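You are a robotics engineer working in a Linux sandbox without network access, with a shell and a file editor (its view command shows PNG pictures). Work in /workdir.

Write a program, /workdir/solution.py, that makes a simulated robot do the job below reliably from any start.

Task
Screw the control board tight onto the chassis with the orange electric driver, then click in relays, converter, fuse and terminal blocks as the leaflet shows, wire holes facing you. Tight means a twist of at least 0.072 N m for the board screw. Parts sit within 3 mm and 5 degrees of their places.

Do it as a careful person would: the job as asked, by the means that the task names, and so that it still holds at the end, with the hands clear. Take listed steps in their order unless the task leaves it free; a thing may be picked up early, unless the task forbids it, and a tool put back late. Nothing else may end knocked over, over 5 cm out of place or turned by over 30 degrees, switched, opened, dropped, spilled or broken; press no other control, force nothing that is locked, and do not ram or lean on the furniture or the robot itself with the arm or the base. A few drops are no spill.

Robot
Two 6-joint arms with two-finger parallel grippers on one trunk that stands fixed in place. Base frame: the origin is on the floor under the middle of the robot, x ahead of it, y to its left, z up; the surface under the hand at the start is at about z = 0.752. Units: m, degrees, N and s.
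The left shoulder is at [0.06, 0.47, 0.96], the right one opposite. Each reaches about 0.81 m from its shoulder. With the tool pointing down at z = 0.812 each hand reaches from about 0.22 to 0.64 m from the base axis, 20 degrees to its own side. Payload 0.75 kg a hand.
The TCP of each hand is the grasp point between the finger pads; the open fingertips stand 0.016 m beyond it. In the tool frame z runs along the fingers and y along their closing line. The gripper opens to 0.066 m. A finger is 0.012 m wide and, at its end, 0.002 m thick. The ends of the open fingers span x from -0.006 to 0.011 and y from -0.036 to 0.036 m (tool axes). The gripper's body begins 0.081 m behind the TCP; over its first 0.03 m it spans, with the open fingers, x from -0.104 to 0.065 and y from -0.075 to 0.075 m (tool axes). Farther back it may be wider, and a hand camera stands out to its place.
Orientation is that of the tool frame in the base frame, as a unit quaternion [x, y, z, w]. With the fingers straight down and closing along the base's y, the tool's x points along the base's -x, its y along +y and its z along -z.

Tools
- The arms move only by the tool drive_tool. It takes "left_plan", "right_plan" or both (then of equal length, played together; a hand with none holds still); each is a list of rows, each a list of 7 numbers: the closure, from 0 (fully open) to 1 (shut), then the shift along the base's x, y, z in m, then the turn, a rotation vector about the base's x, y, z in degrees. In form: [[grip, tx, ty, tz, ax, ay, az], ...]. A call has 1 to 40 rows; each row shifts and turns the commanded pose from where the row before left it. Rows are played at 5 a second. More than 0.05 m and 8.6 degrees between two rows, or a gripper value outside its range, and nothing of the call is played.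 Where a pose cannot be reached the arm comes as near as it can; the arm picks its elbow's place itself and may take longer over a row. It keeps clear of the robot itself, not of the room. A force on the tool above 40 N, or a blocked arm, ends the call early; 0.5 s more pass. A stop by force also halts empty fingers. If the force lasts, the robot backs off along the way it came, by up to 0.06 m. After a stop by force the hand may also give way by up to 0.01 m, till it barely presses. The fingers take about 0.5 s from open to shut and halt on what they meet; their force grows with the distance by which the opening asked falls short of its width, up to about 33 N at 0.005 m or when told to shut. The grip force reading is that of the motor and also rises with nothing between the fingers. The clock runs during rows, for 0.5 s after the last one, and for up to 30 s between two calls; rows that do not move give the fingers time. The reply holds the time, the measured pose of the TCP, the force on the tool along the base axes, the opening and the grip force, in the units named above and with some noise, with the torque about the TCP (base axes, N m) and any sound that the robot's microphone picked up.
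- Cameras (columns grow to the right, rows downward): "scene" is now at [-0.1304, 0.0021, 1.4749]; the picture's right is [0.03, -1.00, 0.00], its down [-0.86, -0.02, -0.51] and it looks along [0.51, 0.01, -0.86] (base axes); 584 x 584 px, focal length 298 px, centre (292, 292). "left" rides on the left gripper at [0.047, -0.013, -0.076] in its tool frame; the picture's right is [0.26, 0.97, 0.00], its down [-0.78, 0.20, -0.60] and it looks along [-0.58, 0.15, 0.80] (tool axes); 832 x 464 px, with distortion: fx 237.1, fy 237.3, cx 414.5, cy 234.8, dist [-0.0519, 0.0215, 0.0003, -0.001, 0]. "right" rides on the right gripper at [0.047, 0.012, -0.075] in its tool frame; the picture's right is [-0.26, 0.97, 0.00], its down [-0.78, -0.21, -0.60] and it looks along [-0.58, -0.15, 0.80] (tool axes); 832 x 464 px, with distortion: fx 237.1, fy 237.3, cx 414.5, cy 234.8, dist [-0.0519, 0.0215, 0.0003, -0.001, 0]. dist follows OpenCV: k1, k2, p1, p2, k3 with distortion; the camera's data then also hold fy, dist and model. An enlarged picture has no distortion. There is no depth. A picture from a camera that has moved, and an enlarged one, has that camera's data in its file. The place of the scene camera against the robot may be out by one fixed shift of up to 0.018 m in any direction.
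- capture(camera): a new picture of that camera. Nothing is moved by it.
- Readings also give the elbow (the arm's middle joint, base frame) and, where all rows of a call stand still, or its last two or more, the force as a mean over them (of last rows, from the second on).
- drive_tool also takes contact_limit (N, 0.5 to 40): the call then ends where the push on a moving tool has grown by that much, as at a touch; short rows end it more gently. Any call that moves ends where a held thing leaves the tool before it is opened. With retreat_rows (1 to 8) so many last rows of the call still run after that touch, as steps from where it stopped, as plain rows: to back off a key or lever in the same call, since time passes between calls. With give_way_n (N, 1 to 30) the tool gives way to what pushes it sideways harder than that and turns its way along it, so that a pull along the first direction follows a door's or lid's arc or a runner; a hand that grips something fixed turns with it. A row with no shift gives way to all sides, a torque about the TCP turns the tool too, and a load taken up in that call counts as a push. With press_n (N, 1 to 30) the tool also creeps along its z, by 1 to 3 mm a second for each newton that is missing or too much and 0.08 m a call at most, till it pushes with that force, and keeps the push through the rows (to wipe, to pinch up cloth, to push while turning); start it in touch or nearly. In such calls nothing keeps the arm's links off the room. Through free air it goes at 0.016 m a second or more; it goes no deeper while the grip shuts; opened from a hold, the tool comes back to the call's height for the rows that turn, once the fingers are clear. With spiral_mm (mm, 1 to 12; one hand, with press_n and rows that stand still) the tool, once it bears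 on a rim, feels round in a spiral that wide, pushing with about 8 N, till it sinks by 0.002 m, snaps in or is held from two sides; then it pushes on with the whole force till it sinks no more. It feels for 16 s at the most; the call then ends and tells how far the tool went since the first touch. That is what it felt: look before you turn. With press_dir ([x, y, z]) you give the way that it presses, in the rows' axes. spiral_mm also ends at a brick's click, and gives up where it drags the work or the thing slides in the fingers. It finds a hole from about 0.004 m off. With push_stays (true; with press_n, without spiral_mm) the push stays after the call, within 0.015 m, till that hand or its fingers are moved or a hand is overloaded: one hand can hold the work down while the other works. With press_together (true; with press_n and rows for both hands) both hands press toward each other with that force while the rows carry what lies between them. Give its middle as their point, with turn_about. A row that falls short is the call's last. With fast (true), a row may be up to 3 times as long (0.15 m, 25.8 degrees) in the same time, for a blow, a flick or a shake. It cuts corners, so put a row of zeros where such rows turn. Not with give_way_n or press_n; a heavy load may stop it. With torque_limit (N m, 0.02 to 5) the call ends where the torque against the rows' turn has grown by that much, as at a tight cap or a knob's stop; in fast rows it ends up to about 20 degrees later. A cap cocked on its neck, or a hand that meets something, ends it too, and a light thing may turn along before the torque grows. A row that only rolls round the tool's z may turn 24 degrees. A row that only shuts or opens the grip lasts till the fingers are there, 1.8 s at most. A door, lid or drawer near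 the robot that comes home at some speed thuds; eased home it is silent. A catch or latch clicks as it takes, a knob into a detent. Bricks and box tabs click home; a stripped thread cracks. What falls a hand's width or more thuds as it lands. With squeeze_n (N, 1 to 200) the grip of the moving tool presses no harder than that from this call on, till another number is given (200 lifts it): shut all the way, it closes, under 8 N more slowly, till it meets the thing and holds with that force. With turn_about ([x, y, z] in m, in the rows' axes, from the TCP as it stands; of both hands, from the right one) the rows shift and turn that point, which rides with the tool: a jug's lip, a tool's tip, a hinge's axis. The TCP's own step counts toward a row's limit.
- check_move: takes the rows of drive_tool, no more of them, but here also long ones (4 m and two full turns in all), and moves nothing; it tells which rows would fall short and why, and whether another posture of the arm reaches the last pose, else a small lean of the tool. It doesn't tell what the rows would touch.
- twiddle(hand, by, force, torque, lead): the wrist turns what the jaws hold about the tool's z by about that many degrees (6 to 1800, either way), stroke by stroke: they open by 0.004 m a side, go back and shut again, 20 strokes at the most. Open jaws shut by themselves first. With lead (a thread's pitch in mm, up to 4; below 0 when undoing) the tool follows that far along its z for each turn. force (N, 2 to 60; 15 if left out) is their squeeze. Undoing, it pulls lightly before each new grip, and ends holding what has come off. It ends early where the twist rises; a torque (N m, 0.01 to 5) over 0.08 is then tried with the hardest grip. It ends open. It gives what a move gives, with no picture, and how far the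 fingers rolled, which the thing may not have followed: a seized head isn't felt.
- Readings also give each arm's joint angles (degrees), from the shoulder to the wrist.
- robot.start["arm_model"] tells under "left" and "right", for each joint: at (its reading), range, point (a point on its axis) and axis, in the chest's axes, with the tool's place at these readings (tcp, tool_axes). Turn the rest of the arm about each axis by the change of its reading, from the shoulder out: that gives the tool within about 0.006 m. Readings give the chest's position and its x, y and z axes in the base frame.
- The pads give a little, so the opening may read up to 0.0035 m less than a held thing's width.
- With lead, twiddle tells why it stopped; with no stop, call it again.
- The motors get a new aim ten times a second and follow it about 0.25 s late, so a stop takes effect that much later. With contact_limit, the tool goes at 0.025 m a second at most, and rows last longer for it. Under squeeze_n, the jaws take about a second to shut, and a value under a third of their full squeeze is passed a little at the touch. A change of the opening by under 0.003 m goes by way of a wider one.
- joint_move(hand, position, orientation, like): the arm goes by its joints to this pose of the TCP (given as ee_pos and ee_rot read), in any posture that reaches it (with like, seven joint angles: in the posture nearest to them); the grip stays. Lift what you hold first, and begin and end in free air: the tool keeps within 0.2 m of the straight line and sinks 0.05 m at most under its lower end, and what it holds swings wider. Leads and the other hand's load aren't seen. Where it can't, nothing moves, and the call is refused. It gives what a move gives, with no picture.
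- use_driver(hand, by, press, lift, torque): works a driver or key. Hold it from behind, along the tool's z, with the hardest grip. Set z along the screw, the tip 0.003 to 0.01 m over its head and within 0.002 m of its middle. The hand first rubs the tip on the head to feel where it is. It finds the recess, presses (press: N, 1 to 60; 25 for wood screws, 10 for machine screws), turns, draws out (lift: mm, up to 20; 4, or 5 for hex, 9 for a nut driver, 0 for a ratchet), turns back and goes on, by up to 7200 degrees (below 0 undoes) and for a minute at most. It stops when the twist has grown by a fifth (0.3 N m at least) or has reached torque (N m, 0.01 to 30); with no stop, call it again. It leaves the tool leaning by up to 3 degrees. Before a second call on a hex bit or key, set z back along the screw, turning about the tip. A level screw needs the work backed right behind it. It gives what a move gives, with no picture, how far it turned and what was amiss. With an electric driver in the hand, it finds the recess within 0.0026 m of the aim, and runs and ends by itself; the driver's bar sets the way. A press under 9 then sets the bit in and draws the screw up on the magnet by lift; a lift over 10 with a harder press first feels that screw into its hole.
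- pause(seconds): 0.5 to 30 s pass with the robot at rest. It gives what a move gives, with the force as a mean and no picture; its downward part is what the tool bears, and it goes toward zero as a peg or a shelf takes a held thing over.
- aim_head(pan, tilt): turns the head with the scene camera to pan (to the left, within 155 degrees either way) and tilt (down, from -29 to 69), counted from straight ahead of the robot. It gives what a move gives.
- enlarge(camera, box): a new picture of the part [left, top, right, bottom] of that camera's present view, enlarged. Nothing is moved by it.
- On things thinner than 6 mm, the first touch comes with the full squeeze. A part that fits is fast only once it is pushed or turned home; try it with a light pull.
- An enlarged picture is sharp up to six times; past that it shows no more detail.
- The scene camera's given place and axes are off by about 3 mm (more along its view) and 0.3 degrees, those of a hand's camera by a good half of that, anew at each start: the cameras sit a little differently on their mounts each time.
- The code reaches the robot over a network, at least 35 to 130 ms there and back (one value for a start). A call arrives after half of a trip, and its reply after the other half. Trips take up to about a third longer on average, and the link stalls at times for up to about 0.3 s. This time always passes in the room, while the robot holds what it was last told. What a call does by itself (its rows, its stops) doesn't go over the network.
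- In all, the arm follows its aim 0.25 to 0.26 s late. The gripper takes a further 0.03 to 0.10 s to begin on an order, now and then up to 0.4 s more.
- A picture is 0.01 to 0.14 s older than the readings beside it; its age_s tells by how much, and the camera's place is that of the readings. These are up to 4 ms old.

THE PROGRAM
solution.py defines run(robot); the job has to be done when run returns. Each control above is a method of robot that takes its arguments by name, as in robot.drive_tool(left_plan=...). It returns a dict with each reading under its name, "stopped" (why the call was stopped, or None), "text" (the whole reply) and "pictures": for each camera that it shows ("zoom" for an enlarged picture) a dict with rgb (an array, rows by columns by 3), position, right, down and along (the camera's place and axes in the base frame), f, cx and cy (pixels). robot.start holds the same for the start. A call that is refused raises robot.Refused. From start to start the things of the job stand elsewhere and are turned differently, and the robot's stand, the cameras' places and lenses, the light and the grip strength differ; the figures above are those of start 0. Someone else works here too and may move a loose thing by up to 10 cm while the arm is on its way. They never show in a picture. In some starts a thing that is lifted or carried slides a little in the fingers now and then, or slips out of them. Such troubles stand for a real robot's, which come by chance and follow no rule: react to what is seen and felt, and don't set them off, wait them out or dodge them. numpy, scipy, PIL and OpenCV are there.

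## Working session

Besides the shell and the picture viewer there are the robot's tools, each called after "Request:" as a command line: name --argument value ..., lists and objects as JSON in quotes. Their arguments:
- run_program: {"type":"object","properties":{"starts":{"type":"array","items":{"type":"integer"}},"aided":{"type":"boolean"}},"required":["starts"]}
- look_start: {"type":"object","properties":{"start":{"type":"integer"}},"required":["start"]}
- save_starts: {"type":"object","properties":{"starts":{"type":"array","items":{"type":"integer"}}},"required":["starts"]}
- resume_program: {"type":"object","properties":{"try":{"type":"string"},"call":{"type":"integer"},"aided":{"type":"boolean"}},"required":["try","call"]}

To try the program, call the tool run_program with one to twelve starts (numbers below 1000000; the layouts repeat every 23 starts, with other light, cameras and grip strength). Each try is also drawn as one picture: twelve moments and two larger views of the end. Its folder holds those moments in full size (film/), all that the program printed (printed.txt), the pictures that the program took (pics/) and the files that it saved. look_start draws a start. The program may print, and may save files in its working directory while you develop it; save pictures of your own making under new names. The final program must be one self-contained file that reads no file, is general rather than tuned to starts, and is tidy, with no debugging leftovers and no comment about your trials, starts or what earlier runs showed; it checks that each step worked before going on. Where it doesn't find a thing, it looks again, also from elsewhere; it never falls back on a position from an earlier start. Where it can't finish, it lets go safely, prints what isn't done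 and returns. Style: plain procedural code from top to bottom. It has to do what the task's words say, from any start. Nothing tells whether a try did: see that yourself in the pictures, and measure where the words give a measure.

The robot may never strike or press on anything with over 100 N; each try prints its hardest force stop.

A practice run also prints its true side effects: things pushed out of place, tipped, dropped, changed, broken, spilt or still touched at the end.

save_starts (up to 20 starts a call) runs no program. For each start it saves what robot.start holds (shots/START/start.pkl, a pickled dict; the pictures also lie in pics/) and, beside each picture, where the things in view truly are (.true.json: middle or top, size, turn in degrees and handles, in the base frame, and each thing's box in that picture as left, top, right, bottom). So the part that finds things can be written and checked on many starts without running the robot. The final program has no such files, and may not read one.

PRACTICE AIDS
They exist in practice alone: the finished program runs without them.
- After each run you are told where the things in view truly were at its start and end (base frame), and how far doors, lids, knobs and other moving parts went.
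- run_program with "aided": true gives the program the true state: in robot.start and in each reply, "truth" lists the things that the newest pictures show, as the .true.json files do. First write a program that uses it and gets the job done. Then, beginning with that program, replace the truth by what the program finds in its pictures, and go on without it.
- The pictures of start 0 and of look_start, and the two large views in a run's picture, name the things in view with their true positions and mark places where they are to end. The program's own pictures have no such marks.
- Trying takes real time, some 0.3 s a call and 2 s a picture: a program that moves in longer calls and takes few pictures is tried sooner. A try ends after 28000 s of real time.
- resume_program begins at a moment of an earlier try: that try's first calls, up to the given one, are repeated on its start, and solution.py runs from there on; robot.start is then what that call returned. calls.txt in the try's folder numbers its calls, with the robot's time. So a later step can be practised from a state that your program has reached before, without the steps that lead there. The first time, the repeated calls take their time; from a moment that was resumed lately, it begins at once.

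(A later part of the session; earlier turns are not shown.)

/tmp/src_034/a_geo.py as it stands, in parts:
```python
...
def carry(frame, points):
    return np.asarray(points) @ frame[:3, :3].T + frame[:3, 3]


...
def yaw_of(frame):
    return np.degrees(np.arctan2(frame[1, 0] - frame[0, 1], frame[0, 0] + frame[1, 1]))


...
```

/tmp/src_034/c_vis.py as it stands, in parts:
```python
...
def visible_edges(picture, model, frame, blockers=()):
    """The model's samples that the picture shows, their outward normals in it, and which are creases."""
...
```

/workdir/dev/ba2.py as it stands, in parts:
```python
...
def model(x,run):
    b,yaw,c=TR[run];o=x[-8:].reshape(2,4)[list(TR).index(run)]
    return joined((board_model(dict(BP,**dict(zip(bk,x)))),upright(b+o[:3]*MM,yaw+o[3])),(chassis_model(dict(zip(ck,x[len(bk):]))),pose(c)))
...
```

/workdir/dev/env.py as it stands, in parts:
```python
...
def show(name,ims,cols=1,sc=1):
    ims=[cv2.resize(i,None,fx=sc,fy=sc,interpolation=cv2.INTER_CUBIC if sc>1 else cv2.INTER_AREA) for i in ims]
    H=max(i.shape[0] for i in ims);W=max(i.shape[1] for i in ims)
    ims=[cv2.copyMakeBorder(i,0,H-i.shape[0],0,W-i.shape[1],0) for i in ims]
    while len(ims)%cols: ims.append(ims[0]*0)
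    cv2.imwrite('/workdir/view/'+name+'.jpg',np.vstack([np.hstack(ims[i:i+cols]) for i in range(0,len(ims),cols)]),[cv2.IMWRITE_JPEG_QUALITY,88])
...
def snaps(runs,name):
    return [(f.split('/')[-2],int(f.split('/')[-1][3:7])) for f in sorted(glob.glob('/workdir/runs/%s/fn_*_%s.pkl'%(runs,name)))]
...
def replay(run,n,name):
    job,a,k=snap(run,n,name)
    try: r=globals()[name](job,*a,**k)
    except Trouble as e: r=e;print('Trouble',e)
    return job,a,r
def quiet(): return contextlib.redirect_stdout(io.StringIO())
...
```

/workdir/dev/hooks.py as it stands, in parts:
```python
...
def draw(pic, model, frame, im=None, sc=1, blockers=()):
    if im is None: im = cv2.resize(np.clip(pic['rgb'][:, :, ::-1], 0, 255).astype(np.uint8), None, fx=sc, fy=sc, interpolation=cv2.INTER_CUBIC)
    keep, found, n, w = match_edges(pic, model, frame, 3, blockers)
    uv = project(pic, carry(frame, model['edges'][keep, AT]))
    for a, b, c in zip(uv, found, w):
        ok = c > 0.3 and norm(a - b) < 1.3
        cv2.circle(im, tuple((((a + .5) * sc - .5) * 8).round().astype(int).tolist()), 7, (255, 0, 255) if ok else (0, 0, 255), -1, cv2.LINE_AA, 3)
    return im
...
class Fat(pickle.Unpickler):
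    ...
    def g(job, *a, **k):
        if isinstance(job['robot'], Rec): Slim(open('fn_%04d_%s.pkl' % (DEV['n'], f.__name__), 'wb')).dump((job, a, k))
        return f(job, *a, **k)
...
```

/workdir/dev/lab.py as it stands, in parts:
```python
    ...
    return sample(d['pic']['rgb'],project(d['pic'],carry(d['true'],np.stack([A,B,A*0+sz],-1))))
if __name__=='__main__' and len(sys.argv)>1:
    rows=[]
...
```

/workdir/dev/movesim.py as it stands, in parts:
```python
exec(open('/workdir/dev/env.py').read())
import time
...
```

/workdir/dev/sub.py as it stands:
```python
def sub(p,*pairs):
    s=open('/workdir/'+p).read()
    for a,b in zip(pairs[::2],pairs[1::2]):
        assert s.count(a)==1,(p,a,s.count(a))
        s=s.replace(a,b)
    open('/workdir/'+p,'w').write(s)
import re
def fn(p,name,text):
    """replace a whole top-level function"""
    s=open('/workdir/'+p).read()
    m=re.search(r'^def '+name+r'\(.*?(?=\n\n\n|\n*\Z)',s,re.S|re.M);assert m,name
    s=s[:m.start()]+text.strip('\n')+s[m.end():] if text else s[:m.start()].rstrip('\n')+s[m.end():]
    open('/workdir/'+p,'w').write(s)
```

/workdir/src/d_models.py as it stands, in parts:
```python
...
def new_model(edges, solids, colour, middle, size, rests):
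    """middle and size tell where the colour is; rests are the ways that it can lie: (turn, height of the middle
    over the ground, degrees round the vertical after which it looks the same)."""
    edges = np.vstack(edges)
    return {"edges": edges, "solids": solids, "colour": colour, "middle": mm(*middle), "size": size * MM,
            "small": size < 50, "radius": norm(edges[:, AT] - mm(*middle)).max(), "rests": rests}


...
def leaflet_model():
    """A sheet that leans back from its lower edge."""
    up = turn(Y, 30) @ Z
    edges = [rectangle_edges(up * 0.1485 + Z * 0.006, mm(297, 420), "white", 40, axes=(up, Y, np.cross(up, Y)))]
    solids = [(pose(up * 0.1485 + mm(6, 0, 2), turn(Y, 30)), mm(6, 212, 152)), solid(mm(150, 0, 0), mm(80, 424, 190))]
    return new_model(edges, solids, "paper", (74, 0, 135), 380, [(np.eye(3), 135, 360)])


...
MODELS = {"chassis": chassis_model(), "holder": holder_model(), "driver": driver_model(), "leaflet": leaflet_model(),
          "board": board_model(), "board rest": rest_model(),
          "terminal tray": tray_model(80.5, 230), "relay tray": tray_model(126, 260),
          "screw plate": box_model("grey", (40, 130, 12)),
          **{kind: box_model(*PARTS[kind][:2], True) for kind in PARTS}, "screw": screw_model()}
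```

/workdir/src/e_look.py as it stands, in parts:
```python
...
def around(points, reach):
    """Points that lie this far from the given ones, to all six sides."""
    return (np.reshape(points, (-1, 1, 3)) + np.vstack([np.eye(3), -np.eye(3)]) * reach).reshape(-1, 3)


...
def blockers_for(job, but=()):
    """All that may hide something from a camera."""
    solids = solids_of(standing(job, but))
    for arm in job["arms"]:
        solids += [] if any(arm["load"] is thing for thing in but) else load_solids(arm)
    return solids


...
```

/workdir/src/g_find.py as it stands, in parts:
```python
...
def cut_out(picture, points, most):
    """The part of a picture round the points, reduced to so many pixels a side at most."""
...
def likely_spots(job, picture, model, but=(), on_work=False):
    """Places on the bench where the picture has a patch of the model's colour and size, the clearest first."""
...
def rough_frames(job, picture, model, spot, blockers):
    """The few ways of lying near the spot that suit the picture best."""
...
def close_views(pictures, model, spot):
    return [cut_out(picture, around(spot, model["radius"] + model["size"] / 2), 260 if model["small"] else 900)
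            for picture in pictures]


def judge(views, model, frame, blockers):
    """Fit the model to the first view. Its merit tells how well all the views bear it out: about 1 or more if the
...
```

```bash
cd /workdir; sed -n 60,270p src/c_vis.py
```

```text
def turned_edges(profile, colour, count, flat=0.0, sides=24):
    """The outline of a body turned from (radius, height) pairs; flat draws it out to a rounded square."""
    angles = (np.arange(2 * sides) + 1) * np.pi / sides
    around = np.c_[np.cos(angles), np.sin(angles), 0 * angles]
    outward, before, after = around[::2], np.roll(around[1::2], 1, 0), around[1::2]
    profile = np.asarray(profile) * MM
    slopes = unit(np.diff(profile, axis=0))
    rings = [np.sign(outward) * flat + outward * r + Z * z for r, z in profile]
    rows = []
    for i, (dr, dz) in enumerate(slopes):
        normal = outward * dz - Z * dr
        length = norm(profile[i + 1] - profile[i])
        steps = round(count * length / np.ptp(profile[:, 1])) if abs(dz) > 0.1 else 0
        for share in (np.arange(steps) + 0.5) / max(steps, 1):
            rows.append(edge_rows(rings[i] * (1 - share) + rings[i + 1] * share, outward * dr + Z * dz, -normal,
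                                  before * dz - Z * dr, after * dz - Z * dr, colour, sides * length / steps))
        if i:
            below = outward * slopes[i - 1, 1] - Z * slopes[i - 1, 0]
            rows.append(edge_rows(rings[i], np.cross(Z, outward), -normal - below, normal, below, colour,
                                  2 * np.pi * profile[i, 0]))
            for way in (X, Y, -X, -Y) if flat else ():
                a, b = way * dz - Z * dr, way * slopes[i - 1, 1] - Z * slopes[i - 1, 0]
                middle, half = way * (flat + profile[i, 0]) + Z * profile[i, 1], np.cross(Z, way) * flat
                rows.append(line_edge(middle - half, middle + half, -a - b, a, b, colour, count // 3))
    return np.vstack(rows)


def moved_edges(edges, frame):
    edges = edges.copy()
    edges[:, AT] = carry(frame, edges[:, AT])
    for columns in (ALONG, INWARD, FACE_A, FACE_B):
        edges[:, columns] = edges[:, columns] @ frame[:3, :3].T
    return edges


def solid(foot, size, frame=None):
    """A box as its centre frame and half sizes; foot is the middle of its bottom."""
    centre = pose(np.asarray(foot, float) + Z * size[2] / 2)
    return (centre if frame is None else frame @ centre), np.asarray(size, float) / 2


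def placed(solids, frame):
    return [(frame @ centre, half) for centre, half in solids]


def project(picture, points):
    local = (np.asarray(points) - picture["frame"][:3, 3]) @ picture["frame"][:3, :3]
    return local[..., :2] / np.maximum(local[..., 2:], 1e-3) * picture["f"] + picture["centre"]


def rays(picture, pixels):
    flat = (np.asarray(pixels, float) - picture["centre"]) / picture["f"]
    return unit(np.concatenate([flat, np.ones_like(flat[..., :1])], -1) @ picture["frame"][:3, :3].T)


def on_level(picture, pixels, height):
    """Where the pixels' rays meet a level plane."""
    eye, way = picture["frame"][:3, 3], rays(picture, pixels)
    return eye + way * ((height - eye[2]) / np.minimum(way[..., 2:], -1e-3))


def sample(image, pixels):
    flat = np.asarray(pixels, np.float32).reshape(-1, 2)
    padded = np.resize(flat, (-(-len(flat) // 1024), 1024, 2))
    values = cv2.remap(image, padded, None, cv2.INTER_LINEAR, borderMode=cv2.BORDER_CONSTANT)
    return values.reshape((-1,) + image.shape[2:])[:len(flat)].reshape(np.shape(pixels)[:-1] + image.shape[2:])


def packed(solids):
    return np.reshape([centre for centre, _ in solids], (-1, 4, 4)), np.reshape([half for _, half in solids], (-1, 3))


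def hidden(eye, points, solids):
    """Which points have one of the solids between them and the eye."""
    if not len(points):
        return np.zeros(0, bool)
    centres, halves = packed(solids)
    middle = points.mean(0)
    near = norm(np.cross(centres[:, :3, 3] - middle, unit(eye - middle))) < norm(halves) + norm(points - middle).max()
    centres, halves = centres[near], halves[near, None]
    start = (points - centres[:, None, :3, 3]) @ centres[:, :3, :3]
    way = (eye - points) @ centres[:, :3, :3] + 1e-12
    a, b = (-halves - start) / way, (halves - start) / way
    enter = np.maximum(np.minimum(a, b).max(-1), 0)
    return ((np.minimum(np.maximum(a, b).min(-1), 1) - enter) * norm(way) > 0.3 * MM).any(0)


def visible_edges(picture, model, frame, blockers=()):
    """The model's samples that the picture shows, their outward normals in it, and which are creases."""
    edges, eye = model["edges"], picture["frame"][:3, 3]
    view = unit(carry(inverse(frame), eye) - edges[:, AT])
    a, b = (view * edges[:, FACE_A]).sum(1), (view * edges[:, FACE_B]).sum(1)
    flat = (edges[:, FACE_A] == edges[:, FACE_B]).all(1)
    crease = ~flat & (np.minimum(a, b) > 0.2) & (edges[:, CREASE] > 0)
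    points = carry(frame, edges[:, AT])
    pixels = project(picture, points)
    along = (project(picture, carry(frame, edges[:, AT] + 1e-4 * edges[:, ALONG])) - pixels) / 1e-4
    apart = np.arange(len(edges)) * 0.618 % 1 < norm(along) * edges[:, SPAN] / 3.5
    facing = np.where(flat, a > 0.15, crease | (a * b < 0))
    keep = np.flatnonzero(facing & apart & (sample(picture["free"], pixels) > 250))
    keep = keep[~hidden(eye, points[keep], placed(model.get("solids", []), frame) + list(blockers))]
    edges, pixels, along = edges[keep], pixels[keep], unit(along[keep])
    inward = project(picture, carry(frame, edges[:, AT] + 1e-4 * edges[:, INWARD])) - pixels
    normals = along[:, ::-1] * [1, -1]
    return keep, normals * -np.sign((normals * inward).sum(1))[:, None], crease[keep]


def edge_strength(edges, inner, outer, backdrop):
    """How much nearer to an edge's own colour its inner side is than its outer side. Bare metal has no colour of its
    own: there it counts how much more the inner side stands out from the backdrop, and on a thread that it is grey."""
    light = edges[..., LIGHT]
    scale = np.stack([light, 1 + 0 * light, 1 + 0 * light], -1)
    coloured = norm((outer - edges[..., TONE]) * scale) - norm((inner - edges[..., TONE]) * scale)
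    grey = np.where(light == THREADED, 0.58 - 2 * norm(inner[..., 1:]), np.inf)
    return np.where(light > 0, coloured, np.minimum(norm(inner - backdrop) - norm(outer - backdrop), grey))


def match_edges(picture, model, frame, reach, blockers=()):
    """For each visible sample, the nearest fitting edge within reach (pixels) along its normal."""
    keep, normals, crease = visible_edges(picture, model, frame, blockers)
    if not len(keep):
        return keep, np.zeros((0, 2)), normals, np.zeros(0)
    edges = model["edges"][keep]
    pixels = project(picture, carry(frame, edges[:, AT]))
    steps = np.arange(-reach - 4, reach + 4.1)
    line = pixels[:, None] + steps[:, None] * normals[:, None]
    sideways = normals[:, None, ::-1] * [1.2, -1.2]
    profile = sample(picture["rgb"], np.stack([line - sideways, line, line + sideways])).mean(0)
    tones = tone(profile)
    inner, outer = tones[:, 2:-6], tones[:, 6:-2]
    shade = np.abs(inner - outer)[..., 0] * np.exp(-(norm((outer - inner)[..., 1:]) / 0.3) ** 2)
    strength = np.where(crease[:, None], shade, edge_strength(edges[:, None], inner, outer, tones[:, -1:]))
    slope = norm(profile[:, 2:] - profile[:, :-2])
    peak = (slope[:, 3:-3] >= slope[:, 2:-4]) & (slope[:, 3:-3] >= slope[:, 4:-2])
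    score = np.tanh(strength / 0.35) * peak * np.exp(-0.5 * (steps[4:-4] / reach) ** 2)
    best, row = score.argmax(1), np.arange(len(keep))
    window = slope[row[:, None], best[:, None] + np.arange(1, 6)]
    window = np.clip(np.minimum(window, window[:, 2:3]) - 0.4 * window[:, 2:3], 1e-9, None)
    offset = steps[4:-4][best] + window @ np.arange(-2, 3) / window.sum(1)
    weight = np.clip((score[row, best] - 0.12) / 0.25, 0, 1)
    return keep, pixels + offset[:, None] * normals, normals, weight


def fit(pictures, model, frame, sigma, reaches=(10, 6, 4, 3), blockers=(), centre=None, prior=None):
    """Refine a thing's frame in one or more pictures; sigma tells how far it may lie from the prior."""
    prior = frame if prior is None else prior
    centre = prior[:3, 3] if centre is None else centre
    information = np.diag(sigma ** -2.0)
    for reach in reaches:
        matches = [match_edges(picture, model, frame, reach, blockers) for picture in pictures]
        weight = np.concatenate([match[3] for match in matches])
        for cut in (reach, reach / 2, reach / 4):
            rows, misses = [], []
            for picture, (keep, found, normals, _) in zip(pictures, matches):
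                points = carry(frame, model["edges"][keep, AT])
                local = carry(inverse(picture["frame"]), points)
                pull = np.c_[normals, -(normals * local[:, :2]).sum(1) / local[:, 2]] * picture["f"] / local[:, 2:]
                pull = pull @ picture["frame"][:3, :3].T
                rows.append(np.c_[pull, np.cross(points - centre, pull)])
                misses.append(((found - project(picture, points)) * normals).sum(1))
            rows, miss = np.vstack(rows), np.concatenate(misses)
            trust = weight / (1 + (miss / cut) ** 2) ** 2 / max(1, cut) ** 2
            total = rows.T @ (rows * trust[:, None]) + information
            pull = rows.T @ (trust * miss) - information @ twist_between(prior, frame, centre)
            frame = nudged(frame, np.linalg.solve(total, pull), centre)
    hits = int(((np.abs(miss) < 1.3) & (weight > 0.3)).sum())
    share = hits / max(len(miss), 1)
    return {"frame": frame, "hits": hits, "shown": len(miss), "share": share, "score": hits * share,
            "covariance": np.linalg.inv(total)}


def rank_frames(picture, model, frames, blur, blockers=()):
    """A coarse score for each of many frames that all show the thing much as the first does."""
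    keep, normals, crease = visible_edges(picture, model, frames[0], blockers)
    some = np.flatnonzero(~crease)[::max(1, len(keep) // 250)]
    if not len(some):
        return np.zeros(len(frames))
    edges, normals, frames = model["edges"][keep[some]], normals[some], np.asarray(frames)
    if ("soft", blur) not in picture:
        picture["soft", blur] = cv2.GaussianBlur(tone(picture["rgb"]), (0, 0), blur * 0.6)
    pixels = project(picture, edges[:, AT] @ frames[:, :3, :3].transpose(0, 2, 1) + frames[:, None, :3, 3])
    sides = [sample(picture["soft", blur], pixels + side * blur * normals) for side in (-1, 1, 2.5)]
    free = sample(picture["free"], pixels) > 250
    return (np.tanh(edge_strength(edges, *sides) / 0.35) * free).mean(1)


def search(pictures, model, frame, sigma, blockers=(), centre=None, tries=3):
    """Like fit, for a thing that may lie many pixels from where it is expected."""
    centre = frame[:3, 3] if centre is None else centre
    twists = np.vstack([np.zeros(6), np.random.default_rng(0).normal(size=(3000, 6)) * sigma * 1.2])
    frames = np.tile(np.eye(4), (len(twists), 1, 1))
    frames[:, :3, :3] = Rotation.from_rotvec(twists[:, 3:]).as_matrix()
    frames[:, :3, 3] = centre + twists[:, :3]
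    frames = frames @ shifted(frame, -centre)
    scores, widest = np.zeros(len(frames)), 2
    for picture in pictures:
        shown = model["edges"][visible_edges(picture, model, frame, blockers)[0][::5], AT]
        if len(shown):
            pixels = np.array([project(picture, carry(other, shown)) for other in frames[:20]])
            blur = int(np.clip(np.median(norm(pixels - pixels[0])) / 3.5, 2, 9))
            scores += rank_frames(picture, model, frames, blur, blockers)
            widest = max(widest, blur)
    reaches = (2 * widest + 2, widest + 4, widest + 2, 4, 3)
    fits = [fit(pictures, model, frames[i], sigma, reaches, blockers, centre, frame)
            for i in {0, *np.argsort(-scores)[:tries]}]
    return max(fits, key=lambda found: found["score"])
```

```bash
cd /workdir; cat > /tmp/t6.py <<'E'
exec(open('/workdir/dev/env.py').read())
class Got(Exception): pass
_fk=find_kind
def find_kind(job,picture,kind,*a):
    if kind=='leaflet': raise Got(job,picture)
    return _fk(job,picture,kind,*a)
def first(run):
    n=snaps(run,'survey')[0][1]
    try:
        with quiet(): replay(run,n,'survey')
    except Got as g: return g.args
if __name__=='__main__':
    job,pic=first('043_start217');model=MODELS['leaflet'];bl=blockers_for(job)
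    spot=likely_spots(job,pic,model)[0];print(spot)
    rough=cut_out(pic, around(spot, model["radius"] + model["size"] / 2),260)
    fr=rough_frames(job,rough,model,spot,bl);views=close_views([pic],model,spot);ims=[]
    for F in fr:
        j=judge(views,model,F,bl);print(carry(F,model['middle']),yaw_of(F),j['hits'],j['merit']);ims.append(draw(views[0],model,j['frame'],blockers=bl))
    print(rough['rgb'].shape)
    show('a',ims,3,0.7)
E
python3 /tmp/t6.py
```

```text
[ 0.68 -0.04  0.88]
[ 0.67 -0.18  0.88] -102.15505284741668 44 0.6375816993464052
(163, 218, 3)
```

```bash
cd /workdir; python3 - <<'E'
import sys;sys.path.insert(0,'dev')
from sub import *
sub('src/d_models.py','[(np.eye(3), 135, 360)])','[(np.eye(3), 135, 96)])')
sub('src/d_models.py','''    """A sheet that leans back from its lower edge."""''','''    """A sheet that faces the robot, more or less, and leans back from its lower edge."""''')
sub('src/d_models.py','''over the ground, degrees round the vertical after which it looks the same)."""''','''over the ground, the span in degrees of its different turns round the vertical)."""''')
E
cat > /tmp/t7.py <<'E'
__name__='x'
exec(open('/tmp/t6.py').read())
for r in sorted(glob.glob('/workdir/runs/0*/fn_*_survey.pkl'))[:0]: pass
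runs=sorted({f.split('/')[-2] for f in glob.glob('/workdir/runs/0*/fn_000*_survey.pkl')})[int(sys.argv[1])::2]
for run in runs:
    try: job,pic=first(run)
    except Exception as e: print(run,'ERR',repr(e)[:50]);continue
    model=MODELS['leaflet'];bl=blockers_for(job)
    spots=likely_spots(job,pic,model);spot=spots[0]
    rough=cut_out(pic, around(spot, model["radius"] + model["size"] / 2),260)
    fr=rough_frames(job,rough,model,spot,bl);views=close_views([pic],model,spot)
    js=[judge(views,model,F,bl) for F in fr]
    b=max(js,key=lambda j:j['merit']) if js else None
    print(run,len(spots),np.array([j['merit'] for j in js]),b and (carry(b['frame'],model['middle'])-spot)*1000,b and round(yaw_of(b['frame'])),flush=True)
E
export OMP_NUM_THREADS=1 OPENBLAS_NUM_THREADS=1; python3 /tmp/t7.py 0 > /tmp/m0.txt 2>&1 & python3 /tmp/t7.py 1 > /tmp/m1.txt 2>&1; wait; sort /tmp/m0.txt /tmp/m1.txt | sed -E 's/ +/ /g'
```

```text
030_start73 1 [1.06 1.06 1.06] [135.69 -23.03 0.01] 4
030_start75 2 [1.06 1.07 1.06] [175.24 -50.24 0.01] 11
030_start77 1 [1.07 1.07 1.07] [ 94.06 -33.48 0.01] 7
030_start80 1 [1.06 1.06 1.06] [91.2 5.55 0.01] -4
030_start81 1 [1.02 1.02 1.02] [100.48 -36.3 0. ] 7
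030_start84 1 [1.07 1.07 1.07] [104.76 -2.95 0.01] -5
030_start85 1 [1.07 1.07 1.07] [ 84.11 -24.33 0.01] -3
030_start87 1 [1.07 1.07 1.07] [133.97 -18.87 0.01] 2
031_start101 1 [1.07 1.07 1.07] [119.35 -3.63 0.01] 13
031_start102 1 [1.06 1.06 1.06] [ 84.08 -34.68 0.01] 2
031_start105 1 [1.07 1.07 1.07] [99.81 -9.8 0.01] 12
031_start106 1 [1.06 1.06 1.06] [ 73.36 -39.43 0.01] 1
031_start111 1 [1.07 1.07 1.07] [122.73 19.37 -0. ] -11
031_start112 1 [1.07 1.07 1.07] [104.29 -9.15 0.01] 5
031_start115 1 [1.07 1.07 1.07] [112.21 -32.8 0.01] 9
031_start117 1 [1.02 1.02 1.02] [ 81.15 -14.98 0. ] -1
031_start90 1 [1.07 1.07 1.07] [127.43 -36.03 0.01] 0
031_start91 1 [1.07 1.07 1.07] [123.22 -29.14 0.01] 4
031_start95 1 [1.06 1.06 1.06] [116.42 -40.27 0.01] 2
031_start99 1 [1.07 1.07 1.07] [99.76 4.95 0.01] -6
032_start102 1 [1.06 1.06 1.06] [ 83.98 -34.63 0.01] 2
032_start117 1 [1.02 1.02 1.02] [ 81.8 -14.85 0. ] -1
032_start118 1 [1.06 1.06 1.06] [111.32 -23.11 0. ] 2
032_start119 1 [1.06 1.06 1.06] [112.91 -46.35 0.01] 4
032_start120 1 [1.07 1.07 1.07] [104.64 -51.08 0.01] 9
032_start121 1 [1.07 1.07 1.07] [175.18 -48.03 0.01] 11
032_start122 1 [1.07 1.07 1.07] [106.59 9.74 0.01] -6
032_start123 1 [1.07 1.07 1.07] [ 89.76 -30.25 0.01] 7
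032_start124 2 [1.07 1.07 1.07] [123.5 -39.61 0.01] 12
032_start125 1 [1.06 1.06 1.06] [ 86.16 -42.74 0.01] 1
032_start126 1 [1.06 1.06 1.06] [96.09 5.93 0.01] -4
032_start127 1 [1.01 1.01 1.01] [ 98.8 -47.29 0. ] 7
035_start133 1 [1.07 1.07 1.07] [104.54 -17.26 0.02] 2
036_start140 1 [1.02 1.02 1.02] [75.62 -7.07 0. ] -1
036_start141 1 [1.06 1.06 1.06] [113.61 -12.78 0.01] 2
036_start142 1 [1.06 1.06 1.06] [111.75 -17.9 0.01] 4
036_start143 1 [1.07 1.07 1.07] [107.01 -24.45 0.01] 9
036_start144 1 [1.07 1.07 1.07] [167.04 -45.62 0.01] 11
036_start145 1 [1.07 1.07 1.07] [105.02 10.57 0.01] -6
036_start146 1 [1.07 1.07 1.07] [ 90.15 -27.55 0. ] 7
036_start147 1 [1.07 1.07 1.07] [122.44 -41.73 0.01] 12
036_start148 1 [1.06 1.06 1.06] [ 80.97 -14.28 0.01] 1
036_start149 1 [1.06 1.06 1.06] [91.98 5.39 0.01] -4
036_start150 1 [1.02 1.02 1.02] [ 96.05 -40.37 0. ] 8
036_start162 1 [1.07 1.07 1.07] [138.8 -31.22 0.01] -3
037_start144 1 [1.07 1.07 1.07] [167.3 -45.66 0.01] 11
037_start151 1 [1.07 1.07 1.07] [103.75 -10.17 0.01] 12
037_start152 1 [1.06 1.06 1.06] [72.68 1.41 0.01] 2
037_start153 1 [1.07 1.07 1.07] [115.15 -25.97 0.01] -5
037_start154 1 [1.07 1.07 1.07] [ 94.45 -25.01 0.01] -3
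037_start155 1 [1.02 1.02 1.02] [ 82.96 -16.74 0.01] -2
037_start156 1 [1.07 1.07 1.07] [102.06 -19.14 0.02] 2
037_start157 1 [1.07 1.07 1.07] [125.23 -14.88 0.01] -11
040_start163 1 [1.02 1.02 1.02] [ 75.05 -13.95 0. ] -2
040_start164 1 [1.06 1.06 1.06] [119.55 -38.06 0.01] 2
040_start165 1 [1.06 1.06 1.06] [107.89 -47.13 0.01] 4
040_start166 1 [1.07 1.07 1.07] [112.99 -26.55 0. ] 9
040_start167 1 [1.07 1.07 1.07] [141.85 -36.6 0.01] 12
040_start168 1 [1.07 1.07 1.07] [103.45 3.85 0.01] -6
040_start169 1 [1.07 1.07 1.07] [ 90.22 -40.79 0. ] 7
040_start170 1 [1.07 1.07 1.07] [119.24 -7.13 0.01] 12
040_start171 1 [1.06 1.06 1.06] [ 84.01 -34.89 0.01] 2
040_start172 1 [1.06 1.06 1.06] [99.34 0.54 0.01] -4
040_start173 1 [1.01 1.01 1.01] [101.22 -49.19 0.01] 7
040_start174 1 [1.07 1.07 1.07] [101.62 -7.84 0.01] 13
041_start175 1 [1.06 1.06 1.06] [102.78 -33.19 0.01] 1
041_start176 1 [1.07 1.07 1.07] [108.88 3.77 0.01] -4
041_start177 1 [1.07 1.07 1.07] [ 80.41 -23.02 0.01] -3
041_start178 1 [1.02 1.02 1.02] [ 86.26 -37.62 0. ] -2
041_start179 1 [1.07 1.07 1.07] [133.35 -47.15 0.01] 2
041_start180 1 [1.07 1.07 1.07] [131.38 8.45 0.01] -11
041_start181 1 [1.07 1.07 1.07] [103.2 -42.17 0.01] 5
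041_start182 1 [1.07 1.07 1.07] [125.35 -76.02 0.01] -1
041_start183 1 [1.07 1.07 1.07] [131.34 -21.45 0.01] 4
041_start184 1 [1.07 1.07 1.07] [103.73 -32.45 0.01] 10
041_start185 1 [1.07 1.07 1.07] [138.07 -29.77 0.01] -3
041_start186 1 [1.02 1.02 1.02] [ 81.09 -14.49 0. ] -1
042_start187 1 [1.06 1.06 1.06] [113.26 -13.47 0. ] 2
042_start188 1 [1.06 1.06 1.06] [109.65 -23.78 0.01] 4
042_start189 1 [1.07 1.07 1.07] [110.16 -24.22 0.02] 9
042_start190 2 [1.07 1.07 1.07] [175.15 -47.05 0.01] 11
042_start191 1 [1.07 1.07 1.07] [134.02 -2.53 0. ] -6
042_start192 1 [1.07 1.07 1.07] [ 92.29 -32.28 0.01] 7
042_start193 1 [1.03 1.03 1.03] [ 96.23 -39.38 0.01] 11
042_start194 1 [1.06 1.06 1.06] [ 83.86 -39.07 0.01] 2
042_start195 1 [1.06 1.06 1.06] [93.79 -0.27 0.01] -4
042_start196 1 [1.02 1.02 1.02] [ 98.66 -44.49 0.01] 8
042_start197 1 [1.07 1.07 1.07] [ 98.9 -42.51 0.02] 12
042_start198 1 [1.06 1.06 1.06] [ 76.91 -30.14 0.01] 2
043_start187 1 [1.06 1.06 1.06] [113.29 -13.41 0.01] 2
043_start212 1 [1.07 1.07 1.07] [109.1 -22.4 0.01] 9
043_start213 1 [1.07 1.07 1.07] [148.68 -45.74 0.01] 11
043_start214 1 [1.07 1.07 1.07] [104.31 2.85 0.01] -6
043_start215 1 [1.07 1.07 1.07] [ 95.27 -29.75 0.01] 7
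043_start216 1 [1.07 1.07 1.07] [118.28 -39.44 0.01] 13
043_start217 1 [1.06 1.06 1.06] [ 88.89 -43.27 0.01] 1
043_start218 1 [1.06 1.06 1.06] [95.05 0.44 0. ] -4
043_start219 1 [1.02 1.02 1.02] [ 97.72 -42.95 0. ] 7
043_start220 1 [1.07 1.07 1.07] [ 98.04 -35.86 0.01] 13
043_start221 1 [1.06 1.06 1.06] [75.02 -0.71 0.01] 1
043_start222 1 [1.07 1.07 1.07] [115.38 -1.18 0. ] -5
```

```bash
cd /workdir; python3 - <<'E'
import sys;sys.path.insert(0,'dev')
from sub import *
sub('src/d_models.py','"paper", (74, 0, 135), 380, [(np.eye(3), 135, 96)])','"paper", (43, 0, 80), 380, [(np.eye(3), 80, 96)])')
E
export OMP_NUM_THREADS=1 OPENBLAS_NUM_THREADS=1; python3 /tmp/t7.py 0 > /tmp/m0.txt 2>&1 & python3 /tmp/t7.py 1 > /tmp/m1.txt 2>&1; wait; sort /tmp/m0.txt /tmp/m1.txt | sed -E 's/ +/ /g' | grep -v -E "\[1\.0. 1\.0. 1\.0.\]"; sort /tmp/m0.txt /tmp/m1.txt | sed -E 's/\[ +/[/g; s/ +/ /g' | awk '{print substr($6,2)}' | sort -n | sed -n '1p;$p'; for k in chassis holder driver "board \[" "terminal tray" "relay tray" "screw plate"; do echo "$k:" $(grep -L "found $k" runs/0*/out.txt); done; grep -h -E "^\[[0-9]{1,2}\] found (chassis|holder|driver|board|terminal tray|relay tray|screw plate)" runs/0*/out.txt | awk '{k=$3 ($4~/^[a-z]/?$4:""); if(!(k in m)||$NF<m[k]) m[k]=$NF} END{for(k in m) print k,m[k]}'
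```

```text
031_start105 1 [1.07 0.46 1.07] [ 6.21 -48.23 0.01] 12
031_start111 1 [1.07 0.56 1.07] [-2.68 25.4 0. ] -11
032_start120 2 [1.07 1.07 0.54] [ 10.7 -24.39 0.01] 9
032_start126 1 [0.65 1.06 1.06] [-29.82 -23.28 -0.01] -4
037_start151 1 [1.07 1.07 0.48] [ 10.16 -48.65 0.01] 12
037_start157 1 [1.07 0.43 0.49] [31.48 -8.93 -0. ] -11
040_start166 2 [1.07 0.66 0.57] [-12.74 -31.34 0.01] 9
040_start174 1 [1.07 1.07 0.46] [ 8.02 -46.4 0.01] 13
041_start177 2 [1.07 1.07 0.42] [-13.87 -21.57 0.01] -3
041_start180 1 [1.07 0.52 1.07] [ 5.95 14.77 -0. ] -11
042_start192 1 [1.07 1.07 0.5 ] [ -1.75 -36.45 0.01] 7
042_start197 1 [1.07 0.46 1.07] [ 5.3 -49.26 0.01] 12
043_start220 1 [1.07 1.07 0.45] [ 4.47 -42.77 0.01] 13
-29.82
55.02
chassis: runs/033_start126/out.txt
holder: runs/033_start126/out.txt
driver: runs/033_start126/out.txt
board \[: runs/033_start126/out.txt
terminal tray: runs/033_start126/out.txt
relay tray: runs/031_start112/out.txt runs/033_start126/out.txt
screw plate: runs/033_start126/out.txt
terminaltray 1.21
driver 1.19
relaytray 1.06
board 1.07
screwplate 0.914
holder 0.881
chassis 0.88
boardrest 0.958
```

```bash
cd /workdir; python3 - <<'E'
import sys;sys.path.insert(0,'dev')
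from sub import *
sub('src/d_models.py','"paper", (43, 0, 80), 380, [(np.eye(3), 80, 96)])','"paper", (63, 0, 115), 380, [(np.eye(3), 115, 96)])')
E
export OMP_NUM_THREADS=1 OPENBLAS_NUM_THREADS=1; python3 /tmp/t7.py 0 > /tmp/m0.txt 2>&1 & python3 /tmp/t7.py 1 > /tmp/m1.txt 2>&1; wait; sort /tmp/m0.txt /tmp/m1.txt | sed -E 's/ +/ /g' | grep -v -E "\[1\.0. 1\.0. 1\.0.\]"; sort /tmp/m0.txt /tmp/m1.txt | sed -E 's/\[ +/[/g; s/ +/ /g' | awk '{print substr($6,2)}' | sort -n | sed -n '1p;$p'; for k in chassis holder "screw plate" "relay tray"; do grep -m1 "found $k" runs/0*/out.txt | awk '{print $NF,$(NF-1),$(NF-2),$1}' | sort -n | head -6; echo; done; grep "try relay tray" runs/031_start112/out.txt | head -5
```

```text
037_start155 1 [0.6 1.02 1.02] [ 40.23 -16.51 0.01] -2
040_start166 1 [1.07 1.07 0.45] [ 70.33 -28.23 0.01] 9
042_start193 1 [1.01 1.01 0.99] [ 85.7 -41.66 0. ] 12
28.42
137.92
0.88 0.537 241 runs/042_start193/out.txt:[17]
1.01 0.67 297 runs/031_start117/out.txt:[17]
1.02 0.677 300 runs/032_start117/out.txt:[17]
1.03 0.686 304 runs/041_start186/out.txt:[17]
1.03 0.693 307 runs/031_start105/out.txt:[17]
1.05 0.713 316 runs/042_start197/out.txt:[17]

0.881 0.557 68 runs/042_start193/out.txt:[17]
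1.07 0.756 96 runs/041_start186/out.txt:[17]
1.08 0.768 96 runs/041_start176/out.txt:[17]
1.13 0.816 102 runs/036_start149/out.txt:[17]
1.14 0.831 103 runs/030_start80/out.txt:[17]
1.15 0.841 106 runs/040_start163/out.txt:[17]

0.914 0.602 53 runs/042_start193/out.txt:[17]
1.09 0.787 70 runs/042_start187/out.txt:[17]
1.09 0.793 73 runs/032_start127/out.txt:[17]
1.1 0.798 71 runs/043_start187/out.txt:[17]
1.1 0.802 73 runs/037_start152/out.txt:[17]
1.11 0.807 71 runs/040_start164/out.txt:[15]

1.06 0.761 70 runs/031_start91/out.txt:[17]
1.09 0.793 73 runs/030_start73/out.txt:[17]
1.09 0.793 73 runs/042_start193/out.txt:[17]
1.09 0.793 73 runs/043_start213/out.txt:[17]
1.1 0.802 73 runs/042_start197/out.txt:[17]
1.11 0.804 74 runs/032_start121/out.txt:[15]

[17]   try relay tray [0.59 0.31 0.74] 21 0.438 0.739
[17]   try relay tray [ 0.47 -0.32  0.74] 23 0.426 0.733
[17]   try relay tray [0.99 0.4  0.74] 30 0.405 0.725
```

```bash
cd /workdir; grep -E "^\[17\] found" runs/042_start193/out.txt | sed -E 's/\[ +/[/g; s/ +/ /g'; python3 - <<'E'
import cv2,numpy as np
a=cv2.imread('runs/042_start193/survey_0017.jpg');b=cv2.imread('runs/031_start112/survey_0017.jpg')
cv2.imwrite('view/a.jpg',np.vstack([a[250:1050,500:2400],b[250:1050,500:2400]]))
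E
```

```text
[17] found chassis [490.87 96.88 751.4 ] -0.362 1.44 241 0.537 0.88
[17] found holder [633.95 -238.98 775. ] 0.293 0.0409 68 0.557 0.881
[17] found driver [630.73 -192.82 919.2 ] -0.567 2.14 180 0.957 1.28
[17] found leaflet [802.89 43.96 875.01] 11.5 0.337 113 0.706 1.03
[17] found board [417.5 409.67 777.14] -0.257 1.38 575 0.914 1.26
[17] found terminal tray [472.32 -227.53 744. ] -0.525 0.461 85 0.924 1.22
[17] found relay tray [630.94 440.75 744.01] -1.21 0.0956 73 0.793 1.09
[17] found screw plate [364.74 -175.17 746. ] -0.661 0.0427 53 0.602 0.914
[17] found blue relay [592.35 514.24 761.51] 59.3 0.108 76 0.95 1.95
[17] found blue relay [637.18 187.59 757.5 ] 64.8 0.0798 78 0.987 1.86
[17] found yellow relay [439.51 274.23 757.5 ] 9.24 0.039 64 0.941 1.73
[17] found yellow relay [309.87 359.15 757.5 ] 28.5 0.0659 55 0.797 1.25
[17] found converter [667.82 389.94 753.01] 48.1 0.0485 66 0.985 1.94
[17] found fuse [488.04 565.3 753. ] 28 0.0301 55 1 1.85
[17] found green terminal block [370.42 -325. 751. ] -51.3 0.0816 50 0.962 1.78
[17] found grey terminal block [347.27 -263.62 751. ] -71.6 0.0263 54 0.831 1.6
[17] found orange terminal block [397. -415.54 751. ] -63.8 0.0616 56 0.918 1.8
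[17] found screw [371.57 -16.02 752. ] 0.129 0.0118 17 0.85 1.52
[17] found screw [399.43 -242.99 752. ] -0.128 0.0233 18 0.857 1.49
[17] found screw [477.87 -280.56 756. ] -0.0821 0.0101 13 0.619 1.42
[17] found screw [358.46 256.41 752. ] -0.427 0.0212 22 0.846 1.41
```

View /workdir/view/a.jpg

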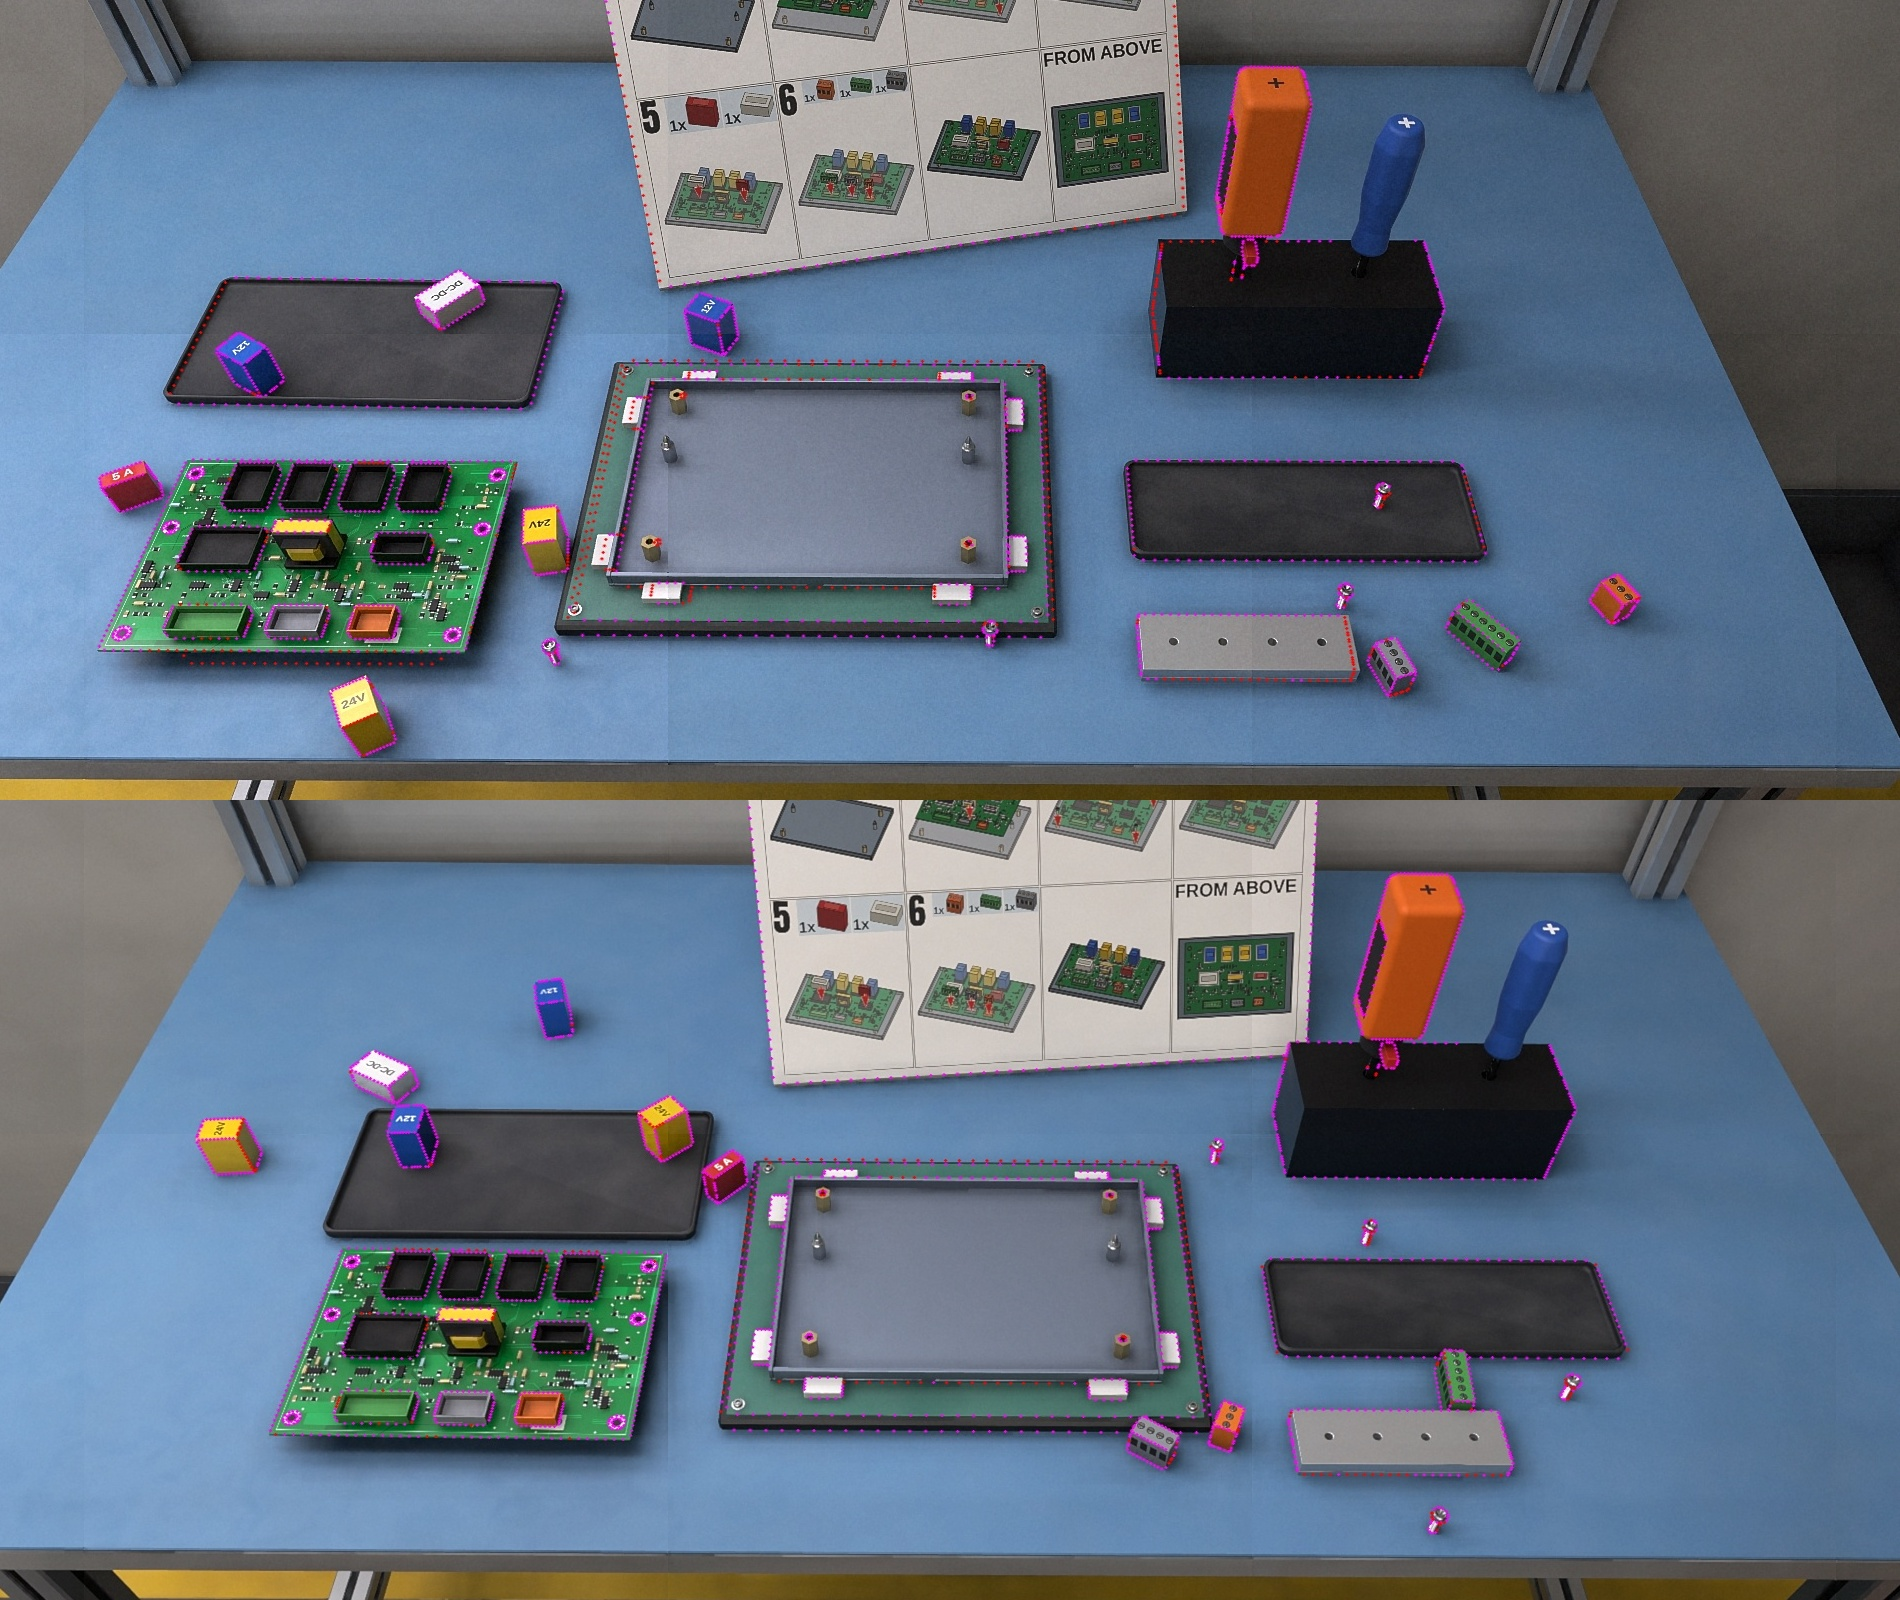

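```bash
cd /workdir; python3 - <<'E'
import sys;sys.path.insert(0,'dev')
from sub import *
sub('src/d_models.py','"paper", (63, 0, 115), 380, [(np.eye(3), 115, 96)])','"paper", (69, 0, 126), 380, [(np.eye(3), 126, 96)])')
E
ls dev; cat > /tmp/t8.py <<'E'
exec(open('/workdir/dev/env.py').read())
class Got(Exception): pass
_fk=find_kind
K=['relay tray']
def find_kind(job,picture,kind,*a):
    if kind==K[0]: raise Got(job,picture)
    return _fk(job,picture,kind,*a)
def first(run):
    n=snaps(run,'survey')[0][1]
    try:
        with quiet(): replay(run,n,'survey')
    except Got as g: return g.args
if __name__=='__main__':
    job,pic=first('031_start112');model=MODELS[K[0]];bl=blockers_for(job)
    spot=likely_spots(job,pic,model)[0];print(spot)
    rough=cut_out(pic, around(spot, model["radius"] + model["size"] / 2),260)
    _rf=rank_frames
    def rank_frames(p,m,F,b,bl):
        s=_rf(p,m,F,b,bl);print(round(yaw_of(F[0])),len(visible_edges(p,m,F[0],bl)[0]),round(s.max(),2),F[s.argmax()][:2,3]*1000,b);return s
    fr=rough_frames(job,rough,model,spot,bl);views=close_views([pic],model,spot);ims=[]
    for F in fr:
        j=judge(views,model,F,bl);print(carry(F,model['middle']),yaw_of(F),j['hits'],j['merit'])
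E
python3 /tmp/t8.py
```

```text
all.py
ba.py
ba2.py
base.py
blk.py
cand_038.py
cfg.json
chk.py
drives.pkl
drivestat.py
e1.py
e10.py
e11.py
e12.py
e13.py
e14.py
e15.py
e16.py
e17.py
e2.py
e3.py
e4.py
e5.py
e6.py
e7.py
e8.py
e9.py
endscrews.py
env.py
errm.py
faults.py
fing.py
fits.pkl
fits2.pkl
full.py
good_034.py
good_038.py
hooks.py
hooks0.py
kin.py
lab.py
lab2.py
lab3.py
labset.py
mbar.py
mdrv.py
merits.sh
mock.py
models0.py
mont.py
movesim.py
plot.py
rec.py
rel.py
rev.py
scr.py
scr0.pkl
scr2.py
scset.pkl
scset.py
sock.py
sub.py
t1.py
t2.py
tfind.py
tightchk.py
tload.py
tr.py
tscrew.py
tsurvey.py
util.py
why.py
x.py
[0.59 0.31 0.74]
0 85 0.39 [544.64 319.2 ] 6.3
12 73 0.35 [544.64 319.2 ] 6.3
24 68 0.33 [544.64 346.77] 6.3
36 66 0.37 [558.43 277.85] 6.3
48 64 0.35 [517.07 305.42] 6.3
60 62 0.37 [517.07 305.42] 6.3
72 59 0.32 [530.86 360.56] 6.3
84 56 0.38 [530.86 319.2 ] 6.3
-84 52 0.42 [530.86 332.99] 6.3
-72 56 0.34 [530.86 374.35] 6.3
-60 58 0.32 [558.43 360.56] 6.3
-48 64 0.33 [558.43 374.35] 6.3
-36 69 0.36 [558.43 360.56] 6.3
-24 77 0.33 [599.79 332.99] 6.3
-12 78 0.36 [586.  319.2] 6.3
[0.52 0.33 0.74] -90.05474827532622 21 0.7388888888888889
[0.55 0.32 0.74] 0.18636253236384717 22 0.6555555555555556
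[0.52 0.31 0.74] 88.65070193846002 16 0.6462962962962963
[0.52 0.31 0.74] 61.74376244194301 1 0.3692307692307692
```

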